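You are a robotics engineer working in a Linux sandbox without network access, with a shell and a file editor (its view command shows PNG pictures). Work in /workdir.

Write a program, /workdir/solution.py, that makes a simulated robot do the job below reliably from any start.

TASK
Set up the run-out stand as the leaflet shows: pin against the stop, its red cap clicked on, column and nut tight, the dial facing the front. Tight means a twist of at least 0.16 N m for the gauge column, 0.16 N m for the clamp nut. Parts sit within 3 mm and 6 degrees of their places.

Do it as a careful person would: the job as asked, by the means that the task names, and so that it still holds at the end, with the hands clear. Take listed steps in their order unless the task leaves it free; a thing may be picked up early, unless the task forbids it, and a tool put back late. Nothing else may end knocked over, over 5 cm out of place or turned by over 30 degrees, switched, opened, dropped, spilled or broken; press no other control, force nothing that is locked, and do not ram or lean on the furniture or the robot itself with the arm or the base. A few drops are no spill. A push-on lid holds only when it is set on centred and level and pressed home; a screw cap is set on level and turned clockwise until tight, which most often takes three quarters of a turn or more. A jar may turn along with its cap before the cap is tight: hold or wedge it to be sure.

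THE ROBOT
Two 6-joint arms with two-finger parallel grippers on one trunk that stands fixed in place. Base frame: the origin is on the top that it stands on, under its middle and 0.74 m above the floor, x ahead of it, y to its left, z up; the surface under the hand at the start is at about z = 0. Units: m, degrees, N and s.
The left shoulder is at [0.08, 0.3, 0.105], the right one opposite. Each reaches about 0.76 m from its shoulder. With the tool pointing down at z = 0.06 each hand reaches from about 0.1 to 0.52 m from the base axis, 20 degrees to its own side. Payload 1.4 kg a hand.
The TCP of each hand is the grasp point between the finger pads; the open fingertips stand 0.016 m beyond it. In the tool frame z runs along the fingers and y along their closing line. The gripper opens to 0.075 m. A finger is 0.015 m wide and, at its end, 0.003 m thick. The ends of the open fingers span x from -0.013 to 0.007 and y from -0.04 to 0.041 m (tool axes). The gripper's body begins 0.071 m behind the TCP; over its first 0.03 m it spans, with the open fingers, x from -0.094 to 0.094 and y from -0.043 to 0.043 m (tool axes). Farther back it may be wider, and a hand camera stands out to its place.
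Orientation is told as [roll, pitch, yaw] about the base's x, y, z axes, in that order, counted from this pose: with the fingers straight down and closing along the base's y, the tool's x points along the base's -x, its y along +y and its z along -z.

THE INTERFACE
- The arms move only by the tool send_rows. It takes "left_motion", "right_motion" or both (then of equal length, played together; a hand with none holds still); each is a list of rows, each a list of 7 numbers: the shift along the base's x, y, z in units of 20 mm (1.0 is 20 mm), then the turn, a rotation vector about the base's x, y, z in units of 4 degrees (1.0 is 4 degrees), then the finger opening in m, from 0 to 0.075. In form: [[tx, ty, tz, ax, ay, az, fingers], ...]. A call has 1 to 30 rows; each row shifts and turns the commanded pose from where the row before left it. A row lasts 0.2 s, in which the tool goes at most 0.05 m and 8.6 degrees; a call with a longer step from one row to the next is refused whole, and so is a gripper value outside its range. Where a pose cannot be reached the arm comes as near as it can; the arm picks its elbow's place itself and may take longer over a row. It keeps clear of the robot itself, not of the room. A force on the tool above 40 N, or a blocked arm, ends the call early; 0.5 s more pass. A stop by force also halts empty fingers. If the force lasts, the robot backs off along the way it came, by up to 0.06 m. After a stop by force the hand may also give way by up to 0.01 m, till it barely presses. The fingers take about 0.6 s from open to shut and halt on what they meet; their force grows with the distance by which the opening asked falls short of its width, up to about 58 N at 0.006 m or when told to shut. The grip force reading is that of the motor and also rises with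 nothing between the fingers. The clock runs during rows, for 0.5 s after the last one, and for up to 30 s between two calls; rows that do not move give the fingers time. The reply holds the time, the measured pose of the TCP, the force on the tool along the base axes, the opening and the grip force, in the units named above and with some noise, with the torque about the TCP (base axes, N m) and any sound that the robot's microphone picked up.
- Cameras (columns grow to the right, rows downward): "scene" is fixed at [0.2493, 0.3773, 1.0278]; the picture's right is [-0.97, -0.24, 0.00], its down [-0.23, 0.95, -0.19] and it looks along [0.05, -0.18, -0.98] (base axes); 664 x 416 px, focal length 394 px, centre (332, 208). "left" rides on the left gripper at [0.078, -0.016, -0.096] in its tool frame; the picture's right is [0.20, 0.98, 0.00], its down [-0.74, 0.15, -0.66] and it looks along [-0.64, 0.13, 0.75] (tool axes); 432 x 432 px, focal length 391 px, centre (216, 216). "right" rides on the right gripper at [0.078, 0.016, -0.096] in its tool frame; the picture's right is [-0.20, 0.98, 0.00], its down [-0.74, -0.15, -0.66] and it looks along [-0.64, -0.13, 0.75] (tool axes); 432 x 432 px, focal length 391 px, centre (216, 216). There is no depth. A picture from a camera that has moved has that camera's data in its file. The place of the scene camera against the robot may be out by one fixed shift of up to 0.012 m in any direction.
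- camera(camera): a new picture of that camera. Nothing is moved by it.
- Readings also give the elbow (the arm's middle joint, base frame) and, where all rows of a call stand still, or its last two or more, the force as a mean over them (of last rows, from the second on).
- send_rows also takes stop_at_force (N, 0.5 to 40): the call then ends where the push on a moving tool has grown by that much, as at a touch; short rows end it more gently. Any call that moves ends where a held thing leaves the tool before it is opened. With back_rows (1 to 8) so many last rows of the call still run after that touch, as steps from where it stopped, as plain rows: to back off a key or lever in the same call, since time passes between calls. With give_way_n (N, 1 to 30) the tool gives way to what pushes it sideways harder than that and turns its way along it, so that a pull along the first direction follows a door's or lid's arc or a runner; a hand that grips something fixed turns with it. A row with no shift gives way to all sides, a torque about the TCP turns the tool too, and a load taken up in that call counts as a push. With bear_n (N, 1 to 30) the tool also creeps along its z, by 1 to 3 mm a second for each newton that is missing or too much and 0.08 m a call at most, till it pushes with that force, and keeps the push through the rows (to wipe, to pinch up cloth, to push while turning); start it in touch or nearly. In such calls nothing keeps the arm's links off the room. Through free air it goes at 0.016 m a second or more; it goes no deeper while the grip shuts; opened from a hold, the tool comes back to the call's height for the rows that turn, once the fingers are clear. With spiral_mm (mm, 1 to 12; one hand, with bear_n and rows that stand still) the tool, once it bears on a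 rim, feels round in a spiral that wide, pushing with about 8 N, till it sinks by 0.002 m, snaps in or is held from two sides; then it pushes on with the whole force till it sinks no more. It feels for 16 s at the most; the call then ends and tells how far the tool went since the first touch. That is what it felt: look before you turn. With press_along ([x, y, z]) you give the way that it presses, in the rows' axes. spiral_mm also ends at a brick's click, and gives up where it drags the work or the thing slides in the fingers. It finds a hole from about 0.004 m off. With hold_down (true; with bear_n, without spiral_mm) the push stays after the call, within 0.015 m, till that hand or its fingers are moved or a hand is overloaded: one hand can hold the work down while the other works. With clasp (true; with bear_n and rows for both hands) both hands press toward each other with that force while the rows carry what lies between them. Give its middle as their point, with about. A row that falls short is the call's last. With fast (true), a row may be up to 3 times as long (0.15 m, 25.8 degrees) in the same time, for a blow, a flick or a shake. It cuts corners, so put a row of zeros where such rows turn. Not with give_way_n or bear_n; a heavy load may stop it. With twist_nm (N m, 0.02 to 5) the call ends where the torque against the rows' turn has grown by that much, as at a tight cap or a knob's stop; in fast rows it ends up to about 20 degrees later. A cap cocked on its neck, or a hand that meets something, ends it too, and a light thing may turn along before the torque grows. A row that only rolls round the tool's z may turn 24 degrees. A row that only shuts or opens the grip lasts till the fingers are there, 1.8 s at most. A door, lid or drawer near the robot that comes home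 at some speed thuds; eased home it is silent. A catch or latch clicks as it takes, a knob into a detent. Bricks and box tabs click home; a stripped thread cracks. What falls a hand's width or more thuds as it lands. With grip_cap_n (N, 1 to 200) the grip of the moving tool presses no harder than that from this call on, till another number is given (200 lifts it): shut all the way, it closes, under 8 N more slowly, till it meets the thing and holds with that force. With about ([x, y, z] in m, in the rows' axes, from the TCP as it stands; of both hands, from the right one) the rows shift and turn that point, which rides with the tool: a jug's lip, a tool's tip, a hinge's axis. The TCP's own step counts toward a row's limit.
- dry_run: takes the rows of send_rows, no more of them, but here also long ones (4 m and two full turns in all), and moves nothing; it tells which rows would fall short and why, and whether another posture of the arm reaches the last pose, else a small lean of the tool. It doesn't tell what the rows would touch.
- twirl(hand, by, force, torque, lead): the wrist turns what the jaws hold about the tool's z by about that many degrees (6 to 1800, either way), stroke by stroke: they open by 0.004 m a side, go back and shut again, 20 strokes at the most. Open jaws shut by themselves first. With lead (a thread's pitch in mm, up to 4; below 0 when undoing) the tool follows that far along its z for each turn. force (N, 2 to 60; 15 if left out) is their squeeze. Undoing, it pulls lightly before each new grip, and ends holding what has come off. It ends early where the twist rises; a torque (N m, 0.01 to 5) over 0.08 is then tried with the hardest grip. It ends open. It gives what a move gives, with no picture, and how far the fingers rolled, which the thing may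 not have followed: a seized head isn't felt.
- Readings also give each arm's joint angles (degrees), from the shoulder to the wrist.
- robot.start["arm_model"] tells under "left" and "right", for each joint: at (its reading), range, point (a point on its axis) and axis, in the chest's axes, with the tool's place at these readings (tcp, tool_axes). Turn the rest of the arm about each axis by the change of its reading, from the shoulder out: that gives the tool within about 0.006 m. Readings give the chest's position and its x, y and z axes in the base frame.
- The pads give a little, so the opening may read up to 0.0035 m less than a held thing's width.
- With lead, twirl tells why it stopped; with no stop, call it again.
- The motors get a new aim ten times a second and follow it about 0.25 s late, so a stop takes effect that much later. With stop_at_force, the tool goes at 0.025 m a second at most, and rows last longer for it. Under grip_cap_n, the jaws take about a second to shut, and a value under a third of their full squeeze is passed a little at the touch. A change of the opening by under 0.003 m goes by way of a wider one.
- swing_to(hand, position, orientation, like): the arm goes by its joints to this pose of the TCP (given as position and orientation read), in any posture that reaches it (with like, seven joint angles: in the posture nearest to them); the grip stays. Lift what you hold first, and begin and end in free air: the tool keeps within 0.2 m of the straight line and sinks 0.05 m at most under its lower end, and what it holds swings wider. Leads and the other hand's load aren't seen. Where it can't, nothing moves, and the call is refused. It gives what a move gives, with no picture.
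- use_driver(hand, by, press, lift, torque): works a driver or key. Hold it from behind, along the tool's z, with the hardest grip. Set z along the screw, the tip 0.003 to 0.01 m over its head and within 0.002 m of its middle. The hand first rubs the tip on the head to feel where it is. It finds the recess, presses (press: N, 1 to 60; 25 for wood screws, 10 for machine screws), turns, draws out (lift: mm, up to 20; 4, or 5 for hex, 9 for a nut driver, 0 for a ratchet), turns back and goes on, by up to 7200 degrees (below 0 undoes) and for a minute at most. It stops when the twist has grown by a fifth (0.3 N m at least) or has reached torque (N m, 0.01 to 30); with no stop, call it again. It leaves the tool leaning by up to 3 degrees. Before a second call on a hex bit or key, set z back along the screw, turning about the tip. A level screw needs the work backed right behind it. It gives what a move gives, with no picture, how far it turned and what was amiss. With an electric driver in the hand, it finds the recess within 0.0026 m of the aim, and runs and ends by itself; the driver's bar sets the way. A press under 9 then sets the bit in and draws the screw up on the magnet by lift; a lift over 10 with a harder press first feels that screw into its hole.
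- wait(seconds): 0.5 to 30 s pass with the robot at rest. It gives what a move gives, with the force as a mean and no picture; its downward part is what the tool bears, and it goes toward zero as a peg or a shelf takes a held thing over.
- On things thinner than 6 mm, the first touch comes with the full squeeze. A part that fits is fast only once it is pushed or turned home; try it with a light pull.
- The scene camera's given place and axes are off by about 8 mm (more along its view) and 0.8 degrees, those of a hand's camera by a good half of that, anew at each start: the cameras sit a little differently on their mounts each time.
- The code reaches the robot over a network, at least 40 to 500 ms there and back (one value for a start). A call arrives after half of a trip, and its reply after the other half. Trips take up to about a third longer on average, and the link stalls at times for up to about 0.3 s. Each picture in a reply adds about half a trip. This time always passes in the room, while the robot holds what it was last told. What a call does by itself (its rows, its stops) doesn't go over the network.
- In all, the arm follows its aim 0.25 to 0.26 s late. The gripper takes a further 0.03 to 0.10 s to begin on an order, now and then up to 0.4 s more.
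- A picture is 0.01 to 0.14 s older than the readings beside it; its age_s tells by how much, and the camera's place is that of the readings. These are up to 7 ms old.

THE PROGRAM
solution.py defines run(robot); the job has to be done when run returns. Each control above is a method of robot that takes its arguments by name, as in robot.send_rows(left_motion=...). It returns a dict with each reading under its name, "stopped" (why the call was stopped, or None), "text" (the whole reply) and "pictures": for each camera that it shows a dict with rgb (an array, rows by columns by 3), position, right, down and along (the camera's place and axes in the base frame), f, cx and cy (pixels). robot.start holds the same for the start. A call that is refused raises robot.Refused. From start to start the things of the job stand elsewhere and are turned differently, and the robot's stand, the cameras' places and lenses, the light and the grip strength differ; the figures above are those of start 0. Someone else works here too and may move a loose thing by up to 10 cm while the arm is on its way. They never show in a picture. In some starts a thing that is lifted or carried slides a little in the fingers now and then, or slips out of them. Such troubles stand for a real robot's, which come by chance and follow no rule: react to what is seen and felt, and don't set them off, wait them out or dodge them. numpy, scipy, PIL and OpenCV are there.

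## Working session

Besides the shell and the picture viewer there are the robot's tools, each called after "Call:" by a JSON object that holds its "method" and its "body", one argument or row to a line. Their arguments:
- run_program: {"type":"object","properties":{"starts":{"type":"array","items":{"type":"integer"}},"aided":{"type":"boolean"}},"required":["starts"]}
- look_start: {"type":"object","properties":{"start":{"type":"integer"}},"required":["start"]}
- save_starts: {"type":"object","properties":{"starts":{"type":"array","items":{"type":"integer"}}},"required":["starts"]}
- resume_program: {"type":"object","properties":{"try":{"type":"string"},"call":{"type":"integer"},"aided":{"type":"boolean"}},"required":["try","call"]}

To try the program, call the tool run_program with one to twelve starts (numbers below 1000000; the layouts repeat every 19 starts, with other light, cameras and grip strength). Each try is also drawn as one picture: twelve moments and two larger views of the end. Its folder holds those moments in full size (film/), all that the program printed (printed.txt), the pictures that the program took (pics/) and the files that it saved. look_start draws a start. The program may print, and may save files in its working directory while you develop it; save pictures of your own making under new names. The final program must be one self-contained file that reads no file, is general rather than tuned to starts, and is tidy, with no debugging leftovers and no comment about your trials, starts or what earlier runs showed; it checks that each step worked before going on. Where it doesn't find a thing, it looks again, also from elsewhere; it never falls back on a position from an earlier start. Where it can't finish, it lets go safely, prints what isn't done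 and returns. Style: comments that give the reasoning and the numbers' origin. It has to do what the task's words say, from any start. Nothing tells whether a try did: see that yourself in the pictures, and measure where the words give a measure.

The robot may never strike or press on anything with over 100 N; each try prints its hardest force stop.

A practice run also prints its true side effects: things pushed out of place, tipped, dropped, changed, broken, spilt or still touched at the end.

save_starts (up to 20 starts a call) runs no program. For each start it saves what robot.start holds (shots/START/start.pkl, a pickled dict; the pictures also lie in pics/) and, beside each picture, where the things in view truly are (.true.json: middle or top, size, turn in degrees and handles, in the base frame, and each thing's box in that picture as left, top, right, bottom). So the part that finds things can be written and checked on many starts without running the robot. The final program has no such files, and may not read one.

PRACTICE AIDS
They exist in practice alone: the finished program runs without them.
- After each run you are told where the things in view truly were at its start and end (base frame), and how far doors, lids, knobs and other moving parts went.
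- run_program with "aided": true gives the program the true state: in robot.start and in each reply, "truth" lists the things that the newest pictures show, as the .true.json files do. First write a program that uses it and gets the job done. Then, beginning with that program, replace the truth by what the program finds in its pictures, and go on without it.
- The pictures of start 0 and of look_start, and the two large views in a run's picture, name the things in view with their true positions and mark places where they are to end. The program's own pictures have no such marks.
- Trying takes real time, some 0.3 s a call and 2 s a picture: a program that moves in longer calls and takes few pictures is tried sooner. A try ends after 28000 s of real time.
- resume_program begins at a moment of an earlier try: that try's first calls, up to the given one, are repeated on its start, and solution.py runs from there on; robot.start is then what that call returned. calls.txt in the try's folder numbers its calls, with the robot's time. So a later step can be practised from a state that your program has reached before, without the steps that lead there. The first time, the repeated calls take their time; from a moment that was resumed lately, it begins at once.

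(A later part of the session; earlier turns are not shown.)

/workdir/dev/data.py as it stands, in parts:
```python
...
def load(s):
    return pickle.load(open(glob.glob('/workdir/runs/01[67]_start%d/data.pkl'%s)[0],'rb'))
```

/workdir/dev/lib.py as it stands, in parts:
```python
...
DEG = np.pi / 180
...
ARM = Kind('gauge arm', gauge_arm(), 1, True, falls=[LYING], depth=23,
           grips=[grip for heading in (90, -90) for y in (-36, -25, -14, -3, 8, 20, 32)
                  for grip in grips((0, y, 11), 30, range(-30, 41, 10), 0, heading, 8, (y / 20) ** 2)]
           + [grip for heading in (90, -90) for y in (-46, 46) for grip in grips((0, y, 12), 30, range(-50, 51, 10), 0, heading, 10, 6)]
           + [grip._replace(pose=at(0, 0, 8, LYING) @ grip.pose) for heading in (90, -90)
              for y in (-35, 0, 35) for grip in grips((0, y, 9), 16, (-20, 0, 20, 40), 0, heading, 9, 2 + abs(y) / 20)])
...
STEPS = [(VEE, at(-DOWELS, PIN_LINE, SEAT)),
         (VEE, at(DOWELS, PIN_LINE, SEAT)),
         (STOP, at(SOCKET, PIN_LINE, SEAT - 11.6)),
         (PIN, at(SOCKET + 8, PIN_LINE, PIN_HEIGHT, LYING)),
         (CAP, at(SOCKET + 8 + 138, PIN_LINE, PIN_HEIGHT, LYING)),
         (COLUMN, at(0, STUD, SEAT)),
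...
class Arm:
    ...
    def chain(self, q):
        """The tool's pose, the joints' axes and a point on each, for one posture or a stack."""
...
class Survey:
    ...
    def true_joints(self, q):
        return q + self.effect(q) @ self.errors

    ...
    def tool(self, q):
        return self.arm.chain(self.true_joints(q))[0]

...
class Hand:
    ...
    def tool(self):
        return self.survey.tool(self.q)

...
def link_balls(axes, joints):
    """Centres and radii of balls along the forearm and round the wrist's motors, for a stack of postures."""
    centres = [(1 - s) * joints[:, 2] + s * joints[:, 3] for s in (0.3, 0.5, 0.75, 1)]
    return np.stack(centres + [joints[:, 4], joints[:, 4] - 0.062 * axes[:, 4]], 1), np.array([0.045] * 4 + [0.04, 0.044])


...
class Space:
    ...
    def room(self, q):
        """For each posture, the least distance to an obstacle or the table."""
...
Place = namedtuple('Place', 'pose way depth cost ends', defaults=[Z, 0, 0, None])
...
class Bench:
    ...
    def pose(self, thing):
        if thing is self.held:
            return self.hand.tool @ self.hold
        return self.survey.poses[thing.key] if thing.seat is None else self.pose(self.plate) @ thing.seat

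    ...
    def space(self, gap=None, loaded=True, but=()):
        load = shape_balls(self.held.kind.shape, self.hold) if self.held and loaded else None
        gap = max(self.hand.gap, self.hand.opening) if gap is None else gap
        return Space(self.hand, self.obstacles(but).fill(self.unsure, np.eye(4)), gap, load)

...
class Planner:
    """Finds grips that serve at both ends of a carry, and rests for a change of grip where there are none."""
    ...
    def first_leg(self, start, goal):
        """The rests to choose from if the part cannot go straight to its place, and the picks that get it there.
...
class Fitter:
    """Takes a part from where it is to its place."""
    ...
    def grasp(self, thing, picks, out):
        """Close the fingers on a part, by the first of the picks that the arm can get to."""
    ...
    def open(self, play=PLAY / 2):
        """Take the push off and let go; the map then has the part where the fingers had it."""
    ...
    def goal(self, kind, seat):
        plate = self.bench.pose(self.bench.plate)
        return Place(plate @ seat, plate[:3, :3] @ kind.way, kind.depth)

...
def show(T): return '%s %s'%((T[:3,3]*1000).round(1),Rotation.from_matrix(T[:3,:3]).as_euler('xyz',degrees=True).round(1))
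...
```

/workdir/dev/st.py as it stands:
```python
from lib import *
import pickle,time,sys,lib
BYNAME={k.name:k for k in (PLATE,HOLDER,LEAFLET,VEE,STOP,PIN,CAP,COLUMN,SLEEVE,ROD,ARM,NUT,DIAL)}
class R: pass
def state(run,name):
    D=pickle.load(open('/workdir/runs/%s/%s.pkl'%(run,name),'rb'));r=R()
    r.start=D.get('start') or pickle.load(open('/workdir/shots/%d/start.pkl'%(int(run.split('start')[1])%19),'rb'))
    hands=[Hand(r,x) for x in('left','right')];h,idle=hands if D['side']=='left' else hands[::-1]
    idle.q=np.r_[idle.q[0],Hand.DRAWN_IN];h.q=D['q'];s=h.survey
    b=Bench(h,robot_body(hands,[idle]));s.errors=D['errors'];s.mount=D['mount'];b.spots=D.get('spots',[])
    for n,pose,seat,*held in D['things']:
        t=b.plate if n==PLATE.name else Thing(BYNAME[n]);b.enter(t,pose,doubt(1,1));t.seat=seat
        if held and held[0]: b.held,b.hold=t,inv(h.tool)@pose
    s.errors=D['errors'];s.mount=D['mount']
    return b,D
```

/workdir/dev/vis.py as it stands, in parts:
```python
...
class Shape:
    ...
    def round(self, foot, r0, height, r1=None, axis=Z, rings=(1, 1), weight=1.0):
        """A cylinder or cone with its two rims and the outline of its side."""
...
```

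```bash
cd /workdir; cat > dev/t46.py <<'E'
from st import *
lib.log=lambda *a:0
run='029_start1';b,D=state(run,'state_08_0')
tap=pickle.load(open('/workdir/runs/%s/tap.pkl'%run,'rb'))
i=[k for k,t in enumerate(tap) if t['stopped'] and 'blocked' in t['stopped']][0]
for t in tap[i-3:i+4]: print(t['t'],t['n'],(t['aim']/DEG).round(),(t['q']/DEG).round(1),t['force'],t['stopped'])
q=tap[i]['q'];tool,axes,joints=b.hand.arm.chain(b.survey.true_joints(q[None]))
print(show(tool[0]));print((joints[0]*1000).round())
c,r=link_balls(axes,joints);print((c[0]*1000).round(),r)
print('room',b.space().room(q[None]), 'to mast', np.linalg.norm(c[0][:,:2]-[-.012,-.001],axis=1)-r)
E
cd tmp; python ../dev/t46.py; grep -n "^\[11[45][0-9]\]\|^\[1161\]" ../runs/029_start1/log.txt | cut -c1-130 | head -20; grep -l "leant" ../runs/0[12]*/log.txt; grep -h "leant" ../runs/0[12]*/log.txt | cut -c1-120 | sort | uniq -c | head -20
```

```text
730.3 2 [-15. -13. 113.  57.  12.  22.] [-15.4 -13.2 112.6  58.1  11.8  21.3] [-1.4 -0.3 -1.3] None
732.6 8 [-13. -17. 105.  69.  13.  24.] [-13.6 -17.4 105.7  68.8  12.5  23. ] [-0.5 -0.6 -1.2] None
734.8 2 [-13. -17. 105.  69.  13.  24.] [-13.7 -17.5 105.5  69.2  12.5  23.1] [-0.5  0.5 -0.5] None
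745.5 31 [-121.   -8.  112.   72.    2.   45.] [-121.3  -11.8  108.2   78.1    3.    45.4] [0.7 0.1 0.2] stopped in row 30 (left hand): the arm was blocked; the commanded pose is now the measured one
751.7 21 [  2. -47. 107.  90.  13.  86.] [  1.5 -46.6 107.   90.3  12.6  85.1] [0.  0.1 1.1] None
752.9 2 [  2. -47. 107.  90.  13.  86.] [  1.4 -46.6 107.   90.1  12.5  84.9] [-0.3 -0.2  1.1] None
760.7 23 [-45. -46. 108.  86. -16. -84.] [-45.9 -45.8 107.7  87.  -15.6 -84.2] [1.  0.2 1.4] None
[-12.7 120.5  89.8] [179.6   1.3   9.7]
[[ 60. 300.   0.]
 [ 49. 283. 105.]
 [ 78. 330. 363.]
 [-52. 116. 331.]
 [-53. 115. 257.]
 [-53. 115. 257.]]
[[ 39. 266. 354.]
 [ 13. 223. 347.]
 [-19. 170. 339.]
 [-52. 116. 331.]
 [-53. 115. 257.]
 [-85.  62. 258.]] [0.04 0.04 0.04 0.04 0.04 0.04]
room [0.02] to mast [0.23 0.18 0.13 0.08 0.08 0.05]
373:[1145]   plate score 0.82 len 425 [-0.06 -0.7  -0.52  0.33 -0.17  0.18] 133
374:[1145]    tempered [-0.08 -0.84 -0.52  0.16 -0.15  0.18]
375:[1145]   seat guide rod score 0.85 len 91 off 0.4 [ 0.11 -0.33 -0.13  0.06 -0.13 -0.  ] 134
376:[1145] STEP 8 gauge arm  t=733
377:[1145]  plan gauge arm direct 1.7
378:[1148]    objection left hand would fall short: row 13, 14, 15, 16, 17 (row 13: the arm would meet the robot's body; short by 
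379:[1148]    objection left hand would fall short: row 13, 14, 15, 16, 17 (row 13: the arm would meet the robot's body; short by 
380:[1149]    objection left hand would fall short: row 13, 14, 15, 16, 17 (row 13: the arm would meet the robot's body; short by 
381:[1149]    objection left hand would fall short: row 15, 16, 17, 18, 19 (row 15: the arm would meet the robot's body; short by 
382:[1149]    objection left hand would fall short: row 13, 14, 15, 16, 17, 18 (row 13: the arm would meet the robot's body; short
383:[1149]    no route [-116.  -12.  114.   73.    3.   49.]
384:[1151]    objection left hand would fall short: row 13, 14, 15, 16 (row 13: the arm would meet the robot's body; short by 0.03
385:[1151]    objection left hand would fall short: row 13, 14, 15, 16 (row 13: the arm would meet the robot's body; short by 0.01
386:[1151]    objection left hand would fall short: row 16, 17, 18, 19, 20 (row 16: the arm would meet the robot's body; short by 
387:[1152]    objection left hand would fall short: row 15, 16, 17, 18, 19, 20 (row 15: the arm would meet the robot's body; short
388:[1152]    objection left hand would fall short: row 14, 15, 16, 17, 18, 19 (row 14: the arm would meet the robot's body; short
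389:[1152]    no route [-119.  -10.  113.   73.    3.   47.]
390:[1154]    objection left hand would fall short: row 13, 14, 15, 16, 17 (row 13: the arm would meet the robot's body; short by 
391:[1154]    no route [-114.  -13.  116.   74.    3.   52.]
392:[1156]    objection left hand would fall short: row 15, 16, 17, 18, 19, 20 (row 15: the arm would meet the robot's body; short
../runs/013_start9/log.txt
../runs/014_start1/log.txt
../runs/014_start4/log.txt
../runs/029_start1/log.txt
      1 [  18]    KEYS {'the right forearm leant on something, up to 27 N': '', 'stops so far': '1, the hardest at 40 N', 'stopp
      1 [  19]    KEYS {'the right forearm leant on something, up to 49 N': '', 'stops so far': 1, 'stopped in row 8 (right hand
      1 [1161]    KEYS {'the left forearm leant on something, up to 15 N': '', 'stopped in row 30 (left hand)': 'the arm was blo
      1 the left forearm leant on something, up to 5 N
      1 the left forearm leant on something, up to 8 N
```

```bash
cd /workdir; sed -n 378,394p runs/029_start1/log.txt | sed 's/.*would fall short: //; s/the arm would meet the robot.s body; //' | cut -c1-110; cat > dev/t47.py <<'E'
from st import *
np.set_printoptions(linewidth=170)
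run='029_start1';b,D=state(run,'state_08_0');kind=ARM;thing=[t for t in b.things if t.kind is kind][0];F=Fitter(b)
h=b.hand;h.gap=h.opening=0.05
rests,picks=Planner(b,thing,kind.grips).first_leg(Place(b.pose(thing)),F.goal(kind,dict(STEPS)[kind]))
n=0
def objection(postures):
    global n
    q=np.array(postures);tool,axes,joints=h.arm.chain(q);c,r=link_balls(axes,joints)
    d=(np.linalg.norm(c[...,:2],axis=2)-r);i=d.min(1).argmin()
    print('rows',len(q),'nearest row',i+1,'ball',d[i].argmin(),'z %.0f'%(c[i,d[i].argmin(),2]*1000),'surface-to-axis',(d.min(1)[10:22]*1000).round(), (q[i]/DEG).round())
    n+=1
    if n>14: raise SystemExit
    return 'no clear posture' if n==9 else 'x'
h.objection=objection;h.grip=lambda *a:0
F.bench.watch=lambda *a:0
F.grasp(thing,picks,0.014*Z)
E
cd tmp; python ../dev/t47.py
```

```text
row 13, 14, 15, 16, 17 (row 13: short by 0.01 m and 0.0 degrees; another posture of the arm reaches the last p
row 13, 14, 15, 16, 17 (row 13: short by 0.024 m and 1.0 degrees; another posture of the arm reaches the last 
row 13, 14, 15, 16, 17 (row 13: short by 0.013 m and 0.0 degrees; another posture of the arm reaches the last 
row 15, 16, 17, 18, 19 (row 15: short by 0.014 m and 2.0 degrees; another posture of the arm reaches the last 
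row 13, 14, 15, 16, 17, 18 (row 13: short by 0.007 m and 0.0 degrees; another posture of the arm reaches the l
[1149]    no route [-116.  -12.  114.   73.    3.   49.]
row 13, 14, 15, 16 (row 13: short by 0.031 m and 0.0 degrees; another posture of the arm reaches the last pose
row 13, 14, 15, 16 (row 13: short by 0.016 m and 0.0 degrees; another posture of the arm reaches the last pose
row 16, 17, 18, 19, 20 (row 16: short by 0.06 m and 8.0 degrees; another posture of the arm reaches the last p
row 15, 16, 17, 18, 19, 20 (row 15: short by 0.006 m and 1.0 degrees; another posture of the arm reaches the l
row 14, 15, 16, 17, 18, 19 (row 14: short by 0.009 m and 1.0 degrees; another posture of the arm reaches the l
[1152]    no route [-119.  -10.  113.   73.    3.   47.]
row 13, 14, 15, 16, 17 (row 13: short by 0.004 m and 0.0 degrees; no clear posture reaches the last pose from 
[1154]    no route [-114.  -13.  116.   74.    3.   52.]
row 15, 16, 17, 18, 19, 20 (row 15: short by 0.006 m and 1.0 degrees; another posture of the arm reaches the l
row 15, 16, 17, 18, 19, 20 (row 15: short by 0.012 m and 2.0 degrees; another posture of the arm reaches the l
row 14, 15, 16, 17, 18 (row 14: short by 0.01 m and 2.0 degrees; another posture of the arm reaches the last p
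rows 17 nearest row 14 ball 5 z 240 surface-to-axis [55. 48. 38. 37. 38. 38. 41.] [-116.  -12.  114.   73.    3.   49.]
rows 17 nearest row 14 ball 5 z 240 surface-to-axis [62. 42. 38. 37. 38. 38. 41.] [-116.  -12.  114.   73.    3.   49.]
rows 17 nearest row 13 ball 5 z 247 surface-to-axis [62. 42. 37. 37. 38. 38. 41.] [-116.  -12.  113.   75.    3.   49.]
rows 19 nearest row 16 ball 5 z 240 surface-to-axis [106. 108.  81.  47.  38.  37.  38.  38.  41.] [-116.  -12.  114.   73.    3.   49.]
rows 18 nearest row 14 ball 5 z 250 surface-to-axis [40. 62. 38. 37. 37. 38. 38. 41.] [-116.  -12.  112.   76.    3.   49.]
rows 17 nearest row 10 ball 5 z 325 surface-to-axis [55. 55. 49. 49. 49. 49. 52.] [-102.  -25.  105.   93.    4.   43.]
rows 20 nearest row 16 ball 5 z 261 surface-to-axis [96. 96. 91. 60. 50. 49. 49. 49. 49. 52.] [-119.  -12.  110.   75.    3.   47.]
rows 17 nearest row 10 ball 5 z 324 surface-to-axis [64. 51. 49. 49. 49. 49. 52.] [-105.  -25.  105.   94.    4.   44.]
rows 20 nearest row 16 ball 5 z 259 surface-to-axis [97. 96. 94. 60. 49. 49. 49. 49. 49. 52.] [-119.  -11.  109.   77.    3.   47.]
rows 17 nearest row 14 ball 5 z 240 surface-to-axis [56. 43. 30. 28. 28. 28. 33.] [-114.  -13.  116.   74.    3.   52.]
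rows 19 nearest row 16 ball 5 z 240 surface-to-axis [111. 111.  80.  41.  29.  28.  28.  28.  33.] [-114.  -13.  116.   74.    3.   52.]
rows 17 nearest row 14 ball 5 z 240 surface-to-axis [60. 35. 28. 28. 28. 28. 33.] [-114.  -13.  116.   74.    3.   52.]
rows 18 nearest row 15 ball 5 z 240 surface-to-axis [115. 116.  56.  31.  28.  28.  28.  33.] [-114.  -13.  116.   74.    3.   52.]
rows 17 nearest row 13 ball 5 z 247 surface-to-axis [62. 34. 28. 28. 28. 28. 33.] [-114.  -14.  114.   75.    3.   52.]
rows 20 nearest row 15 ball 5 z 324 surface-to-axis [90. 92. 93. 66. 60. 61. 61. 61. 61. 63.] [-121.  -14.  100.   81.    3.   44.]
```

```bash
cd /workdir; wc -l src/*.py; cat src/a_geometry.py src/c_arm.py
```

```text
   271 src/a_geometry.py
   214 src/b_parts.py
   172 src/c_arm.py
   208 src/d_view.py
   414 src/e_hand.py
   209 src/f_bench.py
   361 src/g_finder.py
   604 src/h_fitter.py
   130 src/i_job.py
  2583 total
import contextlib
import copy
import functools
import itertools
from collections import namedtuple

import cv2
import numpy as np
from scipy.sparse import coo_matrix
from scipy.sparse.csgraph import dijkstra
from scipy.spatial import ConvexHull
from scipy.spatial.transform import Rotation

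MM = 0.001
DEG = np.pi / 180
X, Y, Z = np.eye(3)
DOWN = np.diag([-1.0, 1.0, -1.0])       # the tool's axes at orientation [0, 0, 0]


class Setback(Exception):
    """A step did not go as planned; the text says what was seen or felt."""


class Missing(Setback):
    """A thing is not where the map has it."""

    def __init__(self, thing):
        super().__init__('the %s is not where it was' % thing.kind.name)
        self.thing = thing


class Cornered(Setback):
    """The fingers cannot get round a thing where it lies."""

    def __init__(self, thing):
        super().__init__('no grip on the %s is within reach' % thing.kind.name)
        self.cornered = thing


class Dropped(Setback):
    """The fingers have lost what they held."""


class GivenUp(Exception):
    """A step has failed too often."""


# ---------------------------------------------------------------- poses

def unit(v):
    v = np.asarray(v, float)
    return v / np.linalg.norm(v, axis=-1, keepdims=True)


def turn(vector):
    return cv2.Rodrigues(np.array(vector, float))[0]


def rotvec(R):
    return Rotation.from_matrix(R).as_rotvec()


def about(axis, degrees):
    return turn(degrees * DEG * np.asarray(axis))


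def frame(R=None, p=(0, 0, 0)):
    T = np.eye(4)
    T[:3, 3] = p
    if R is not None:
        T[:3, :3] = R
    return T


def at(x=0, y=0, z=0, R=None):
    """A pose given in millimetres."""
    return frame(R, np.array([x, y, z]) * MM)


def inv(T):
    return frame(T[:3, :3].T, -T[:3, :3].T @ T[:3, 3])


def apply(T, points):
    return np.asarray(points, float) @ T[:3, :3].T + T[:3, 3]


def shifted(T, shift):
    """One pose or a stack of them, moved along the outer axes."""
    T = T.copy()
    T[..., :3, 3] += shift
    return T


def nudge(T, step):
    """T after a shift and a turn (six numbers) in its own axes."""
    return T @ frame(turn(step[3:]), step[:3])


def offset(A, B):
    """The six numbers that nudge A into B."""
    D = inv(A) @ B
    return np.r_[D[:3, 3], rotvec(D[:3, :3])]


def difference(A, B):
    """The shift and the turn from A to B in the outer axes."""
    return np.r_[B[:3, 3] - A[:3, 3], rotvec(B[:3, :3] @ A[:3, :3].T)]


def moved(T, step):
    """T after a shift and a turn about its own origin, both in the outer axes."""
    return frame(turn(step[3:]) @ T[:3, :3], T[:3, 3] + step[:3])


def between(A, B, share):
    return nudge(A, share * offset(A, B))


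def angle(a, b):
    """Between two unit vectors, in degrees."""
    return np.arccos(np.clip(a @ b, -1, 1)) / DEG


def bearing(v):
    return np.arctan2(v[1], v[0]) / DEG


def doubt(mm, degrees):
    """The covariance of a nudge, from standard deviations."""
    return np.diag(np.r_[np.broadcast_to(mm, 3) * MM, np.broadcast_to(degrees, 3) * DEG] ** 2)


def in_axes(covariance, R):
    """The same covariance for a body whose axes are the columns of R."""
    both = np.kron(np.eye(2), R)
    return both.T @ covariance @ both


def carried(T):
    """What a nudge of a frame does to a body that lies at T in it, in the body's axes."""
    R = T[:3, :3]
    return np.block([[R.T, (np.cross(np.eye(3), T[:3, 3]) @ R).T], [np.zeros((3, 3)), R.T]])


# ---------------------------------------------------------------- shapes

class Shape:
    """The edges that a camera can see of a body, and the convex solids that it fills.

    It is built in millimetres and kept in metres.
    """
    PLANES = 14         # enough for a twelve-sided stand-in for a cylinder

    def __init__(self, spacing=1.5):
        self.spacing = spacing
        self.edges = np.zeros((0, 10))      # point, tangent, the point that must be in view, weight
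        self.sides = np.zeros((0, 9))       # of round bodies: axis point, axis, radius, slope, weight
        self.solids = np.zeros((0, self.PLANES, 4))
        self.corners = []

    def _add_edge(self, points, tangents, lift, weight):
        rows = np.c_[points * MM, tangents, (points + lift) * MM, np.full(len(points), weight)]
        self.edges = np.r_[self.edges, rows]
        return self

    def line(self, a, b, lift=(0, 0, 0), weight=1.0):
        a, b = np.array(a, float), np.array(b, float)
        n = max(1, round(np.linalg.norm(b - a) / self.spacing))
        points = a + np.outer((np.arange(n) + 0.5) / n, b - a)
        return self._add_edge(points, np.tile(unit(b - a), (n, 1)), lift, weight)

    def loop(self, points, lift=(0, 0, 0), weight=1.0):
        for a, b in zip(points, np.roll(points, -1, 0)):
            self.line(a, b, lift, weight)
        return self

    @staticmethod
    def _spokes(axis, n):
        u = unit(np.cross(axis, [0.6, 0.48, 0.64]))
        a = np.arange(n)[:, None] * 2 * np.pi / n
        return np.cos(a) * u + np.sin(a) * np.cross(axis, u)

    def ring(self, centre, radius, axis=Z, sunk=0.0, weight=1.0):
        """A circle; sunk is its depth below the face, as at the foot of a hole's chamfer."""
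        spokes = self._spokes(axis, max(16, round(2 * np.pi * radius / self.spacing)))
        return self._add_edge(centre + radius * spokes, np.cross(axis, spokes), sunk * axis, weight)

    def solid(self, points):
        points = np.asarray(points, float) * MM
        planes = np.unique(ConvexHull(points).equations.round(6), axis=0)
        self.solids = np.r_[self.solids, planes[None, np.arange(self.PLANES) % len(planes)]]
        self.corners.append(points)
        return self

    def block(self, low, high):
        return self.solid(list(itertools.product(*zip(low, high))))

    def prism(self, outline, along):
        """The edges of an outline drawn out along a vector."""
        near = np.asarray(outline, float)
        for point in near:
            self.line(point, point + along)
        return self.loop(near).loop(near + along)

    def box(self, low, high):
        (x0, y0, z0), (x1, y1, z1) = low, high
        self.prism([(x0, y0, z0), (x1, y0, z0), (x1, y1, z0), (x0, y1, z0)], (0, 0, z1 - z0))
        return self.block(low, high)

    def lathe(self, profile, origin=(0, 0, 0), axis=Z, weight=1.0):
        """A round body from (radius, height, weight of the rim there) along its side."""
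        origin = np.asarray(origin, float)
        for radius, height, rim in profile:
            if rim:
                self.ring(origin + height * axis, radius, axis, weight=rim * weight)
        for (r0, h0, _), (r1, h1, _) in zip(profile, profile[1:]):
            if h1 - h0 < 0.5:
                continue
            n = max(1, round((h1 - h0) / self.spacing))
            s = (np.arange(n) + 0.5) / n
            centres = origin + np.outer(h0 + s * (h1 - h0), axis)
            self.sides = np.r_[self.sides, np.c_[centres * MM, np.tile(axis, (n, 1)), (r0 + s * (r1 - r0)) * MM,
                                                 np.tile([(r1 - r0) / (h1 - h0), weight], (n, 1))]]
            spokes = self._spokes(axis, 12)
            self.solid(np.r_[origin + h0 * axis + r0 * spokes, origin + h1 * axis + r1 * spokes])
        return self

    def join(self, other, T):
        """Take in another shape that lies at T."""
        R, e, s = T[:3, :3].T, other.edges, other.sides
        self.edges = np.r_[self.edges, np.c_[apply(T, e[:, :3]), e[:, 3:6] @ R, apply(T, e[:, 6:9]), e[:, 9]]]
        self.sides = np.r_[self.sides, np.c_[apply(T, s[:, :3]), s[:, 3:6] @ R, s[:, 6:]]]
        return self.fill(other, T)

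    def fill(self, other, T):
        """Take in only the solids of another shape."""
        self.solids = np.r_[self.solids, other.solids @ inv(T)]
        self.corners = self.corners + [apply(T, c) for c in other.corners]
        return self

    def distance(self, points):
        """From each point to the nearest solid; a little too small off the corners."""
        return (np.tensordot(points, self.solids[..., :3], (-1, -1)) + self.solids[..., 3]).max(-1).min(-1)

    def hides(self, points, eye, grow=-0.2 * MM):
        """Which of the points lie behind a solid, seen from the eye."""
        normals, offsets = self.solids[..., :3], self.solids[..., 3] - grow
        start, end = (np.tensordot(p, normals, (-1, -1)) + offsets for p in (points, eye))
        with np.errstate(divide='ignore', invalid='ignore'):
            t = start / (start - end)
        enter = np.where(start > 0, np.where(end < 0, t, 2.0), 0.0).max(2)
        leave = np.where((end > 0) & (start <= 0), t, 1.0).min(2)
        return (enter < leave).any(1)

    def outline(self, eye):
        """Points, tangents and weights of the edges that are seen from the eye."""
        centre, axis = self.sides[:, :3], self.sides[:, 3:6]
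        radius, slope, weight = self.sides[:, 6:].T[:, :, None]
        up = ((eye - centre) * axis).sum(1, keepdims=True)
        out = eye - centre - up * axis
        cos = (radius + slope * up) / np.linalg.norm(out, axis=1, keepdims=True)
        rows = [self.edges]
        for sin in np.sqrt(np.maximum(0, 1 - cos ** 2)) * [[[-1]], [[1]]]:
            spoke = cos * unit(out) + sin * np.cross(axis, unit(out))
            points = centre + radius * spoke
            rows.append(np.c_[points, unit(axis + slope * spoke), points, weight][abs(cos[:, 0]) < 1])
        rows = np.concatenate(rows)
        rows = rows[~self.hides(rows[:, 6:9], eye)]
        return rows[:, :3], rows[:, 3:6], rows[:, 9]


# ---------------------------------------------------------------- the arm and its errors

def read_pose(reply, side):
    R = Rotation.from_euler('xyz', reply[side + '_orientation'], degrees=True).as_matrix()
    return frame(R @ DOWN, reply[side + '_position'])


def camera_pose(picture):
    axes = np.array([picture['right'], picture['down'], picture['along']]).T
    return frame(Rotation.from_matrix(axes).as_matrix(), picture['position'])


class Arm:
    """A turn about z, three hinges about y, then x and z through the wrist point.

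    Lengths and limits come from arm_model. Angles count from the arm standing straight up.
    """

    def __init__(self, start, side):
        model, real = start['arm_model'][side], [0, 1, 3, 4, 5, 6]     # the third joint is a blank
        chest = np.array(start['chest position'])
        point, axis = np.array(model['point'])[real] + chest, unit(np.array(model['axis'])[real])
        tool = frame(Rotation.from_matrix(np.array(model['tool_axes']).T).as_matrix(), model['tcp'] + chest)
        wrist = point[5] + axis[5] * (axis[5] @ (point[4] - point[5]))
        self.foot = np.r_[point[0, :2], 0.0]
        self.shoulder = np.array([np.linalg.norm((point[1] - self.foot)[:2]), point[1, 2]])
        self.links = np.linalg.norm(np.diff(np.r_[point[1:4], [wrist]], axis=0), axis=1)
        self.wrist = apply(inv(tool), wrist)
        q = self.solve(tool)
        sign = np.sign((self.chain(q)[1] * axis).sum(1))
        travel = DEG * (np.array(model['range'])[real] - np.array(model['at'])[real, None])
        self.limits = np.sort(q[:, None] + sign[:, None] * travel, axis=1)

    def chain(self, q):
        """The tool's pose, the joints' axes and a point on each, for one posture or a stack."""
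        c, s = np.cos(q)[..., None], np.sin(q)[..., None]
        ahead = c[..., 0, :] * X + s[..., 0, :] * Y
        left = np.cross(Z, ahead)
        points = [self.foot + 0 * ahead, self.foot + self.shoulder[0] * ahead + self.shoulder[1] * Z]
        for i, length in enumerate(self.links):
            pitch = q[..., 1:i + 2].sum(-1)[..., None]
            along = np.sin(pitch) * ahead + np.cos(pitch) * Z
            points.append(points[-1] + length * along)
        x = np.cross(left, along)
        y, z = c[..., 4, :] * left + s[..., 4, :] * along, c[..., 4, :] * along - s[..., 4, :] * left
        T = np.zeros(q.shape[:-1] + (4, 4)) + np.eye(4)
        T[..., :3, :3] = np.stack([c[..., 5, :] * x + s[..., 5, :] * y, c[..., 5, :] * y - s[..., 5, :] * x, z], -1)
        T[..., :3, 3] = points[-1] - T[..., :3, :3] @ self.wrist
        return T, np.stack([Z + 0 * z, left, left, left, x, z], -2), np.stack(points + points[-1:], -2)

    def solve(self, T):
        """The joint angles for one pose or a stack; NaN beyond the arm's length."""
        R = T[..., :3, :3]
        w = T[..., :3, 3] + R @ self.wrist - self.foot
        heading = np.arctan2(w[..., 1], w[..., 0])
        c, s = np.cos(heading)[..., None], np.sin(heading)[..., None]
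        ahead, left = c * R[..., 0, :] + s * R[..., 1, :], c * R[..., 1, :] - s * R[..., 0, :]
        pitch = np.arctan2(ahead[..., 2], R[..., 2, 2]) % (2 * np.pi)
        a, b, drop = self.links
        r = np.hypot(w[..., 0], w[..., 1]) - self.shoulder[0] - drop * np.sin(pitch)
        z = w[..., 2] - self.shoulder[1] - drop * np.cos(pitch)
        with np.errstate(invalid='ignore'):
            elbow = np.arccos((r * r + z * z - a * a - b * b) / (2 * a * b))
        lift = np.arctan2(r, z) - np.arctan2(b * np.sin(elbow), a + b * np.cos(elbow))
        side, roll = -np.arcsin(np.clip(left[..., 2], -1, 1)), np.arctan2(left[..., 0], left[..., 1])
        return np.stack([heading, lift, elbow, pitch - lift - elbow, side, roll], -1)

    def margin(self, q):
        """Degrees to the nearest joint limit; an elbow within 10 degrees of straight counts as one."""
        room = np.minimum(q - self.limits[:, 0], self.limits[:, 1] - q).min(-1)
        return np.nan_to_num(np.minimum(room, q[..., 2] - 10 * DEG) / DEG, nan=-99)


class Survey:
    """Least squares over all sightings, for the arm's errors and the things' places together.

    The errors are an offset of each joint, a sag of the three hinges that grows with the
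    lever of what hangs on them, and the camera's seat on the hand.
    """
    PLAY = 0.12 * DEG       # what stays unexplained in each joint from one posture to the next
    USUAL = DEG * np.array([0, 0, 0, 0, 0, 0, 0.45, 1.5, 1.5])
    # An offset of the first joint would only turn the whole map, so it is held at zero.
    SPREAD = DEG * np.array([0.01, 0.7, 0.7, 3, 3, 3, 0.5, 0.7, 0.7])

    def __init__(self, arm, mount):
        self.arm, self.mount = arm, mount
        self.errors = self.USUAL.copy()
        self.mount_prior = (mount, doubt(4, 0.4))
        self.poses, self.priors, self.sightings = {}, {}, []
        self.adjust(1)

    @staticmethod
    def effect(q):
        """How the nine error terms enter the six joints."""
        reach = np.sin(np.cumsum(q[..., 1:4], -1)) * [1.0, 0.63, 0.3]      # each link's share of the load
        lever = np.cumsum(reach[..., ::-1], -1)[..., ::-1] - [1.0, 0.6, 0]   # counted from mid-table
        E = np.zeros(q.shape + (9,))
        E[..., range(6), range(6)] = 1
        E[..., [1, 2, 3], [6, 7, 8]] = lever
        return E

    def true_joints(self, q):
        return q + self.effect(q) @ self.errors

    def motor_joints(self, T):
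        """The readings at which the tool truly is at T."""
        true = q = self.arm.solve(T)
        for _ in range(2):
            q = true - self.effect(q) @ self.errors
        return q

    def tool(self, q):
        return self.arm.chain(self.true_joints(q))[0]

    def camera(self, q):
        return self.tool(q) @ self.mount

    def _linearise(self, q, pose):
        """The pose in the camera's frame, and how it changes with the errors and with play."""
        tool, axes, points = self.arm.chain(self.true_joints(q))
        R, seen = pose[:3, :3], inv(tool @ self.mount) @ pose
        joints = -np.c_[np.cross(axes, pose[:3, 3] - points) @ R, axes @ R].T
        play = joints @ joints.T * self.PLAY ** 2 + doubt(0.2, 0.15)
        return seen, np.c_[joints @ self.effect(q), -carried(seen)], play

    def _columns(self, key):
        return np.r_[:15, 15 + 6 * list(self.poses).index(key) + np.arange(6)]

    def expect(self, q, key):
        """Where the camera should see a thing, with the covariance of that."""
        seen, J, play = self._linearise(q, self.poses[key])
        J, columns = np.c_[J, np.eye(6)], self._columns(key)
        return seen, J @ self.covariance[np.ix_(columns, columns)] @ J.T + play

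    def view_doubt(self, q, pose):
        """The covariance that the arm's errors alone give to the sight of a pose."""
        _, J, play = self._linearise(q, pose)
        return J @ self.covariance[:15, :15] @ J.T + play

    def place(self, key, pose, covariance):
        self.poses[key], self.priors[key] = pose, (pose, covariance)
        self.adjust(1)

    def add(self, key, q, match):
        soften = np.linalg.inv(np.eye(6) + match.H @ self._linearise(q, self.poses[key])[2])
        self.sightings.append((key, q, match.pose, soften @ match.H, soften @ match.b))
        self.adjust(2)

    def adjust(self, rounds):
        size = 15 + 6 * len(self.poses)
        for _ in range(rounds):
            A, g = np.zeros((size, size)), np.zeros(size)
            A[:9, :9], g[:9] = np.diag(self.SPREAD ** -2), (self.USUAL - self.errors) / self.SPREAD ** 2
            bodies = [(self.mount, self.mount_prior)] + [(self.poses[k], self.priors[k]) for k in self.poses]
            for i, (now, (mean, covariance)) in enumerate(bodies):
                block = slice(9 + 6 * i, 15 + 6 * i)
                A[block, block] = np.linalg.inv(covariance)
                g[block] = A[block, block] @ offset(now, mean)
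            for key, q, seen, H, b in self.sightings:
                expected, J, _ = self._linearise(q, self.poses[key])
                J, columns, miss = np.c_[J, np.eye(6)], self._columns(key), offset(expected, seen)
                trust = 1 / np.sqrt(1 + miss @ H @ miss / 12)       # a wrong match must not drag the rest along
                A[np.ix_(columns, columns)] += trust * J.T @ H @ J
                g[columns] += trust * J.T @ (b + H @ miss)
            self.covariance = np.linalg.inv(A)
            step = self.covariance @ g
            self.errors = self.errors + step[:9]
            self.mount = nudge(self.mount, step[9:15])
            for key in self.poses:
                self.poses[key] = nudge(self.poses[key], step[self._columns(key)[15:]])
```

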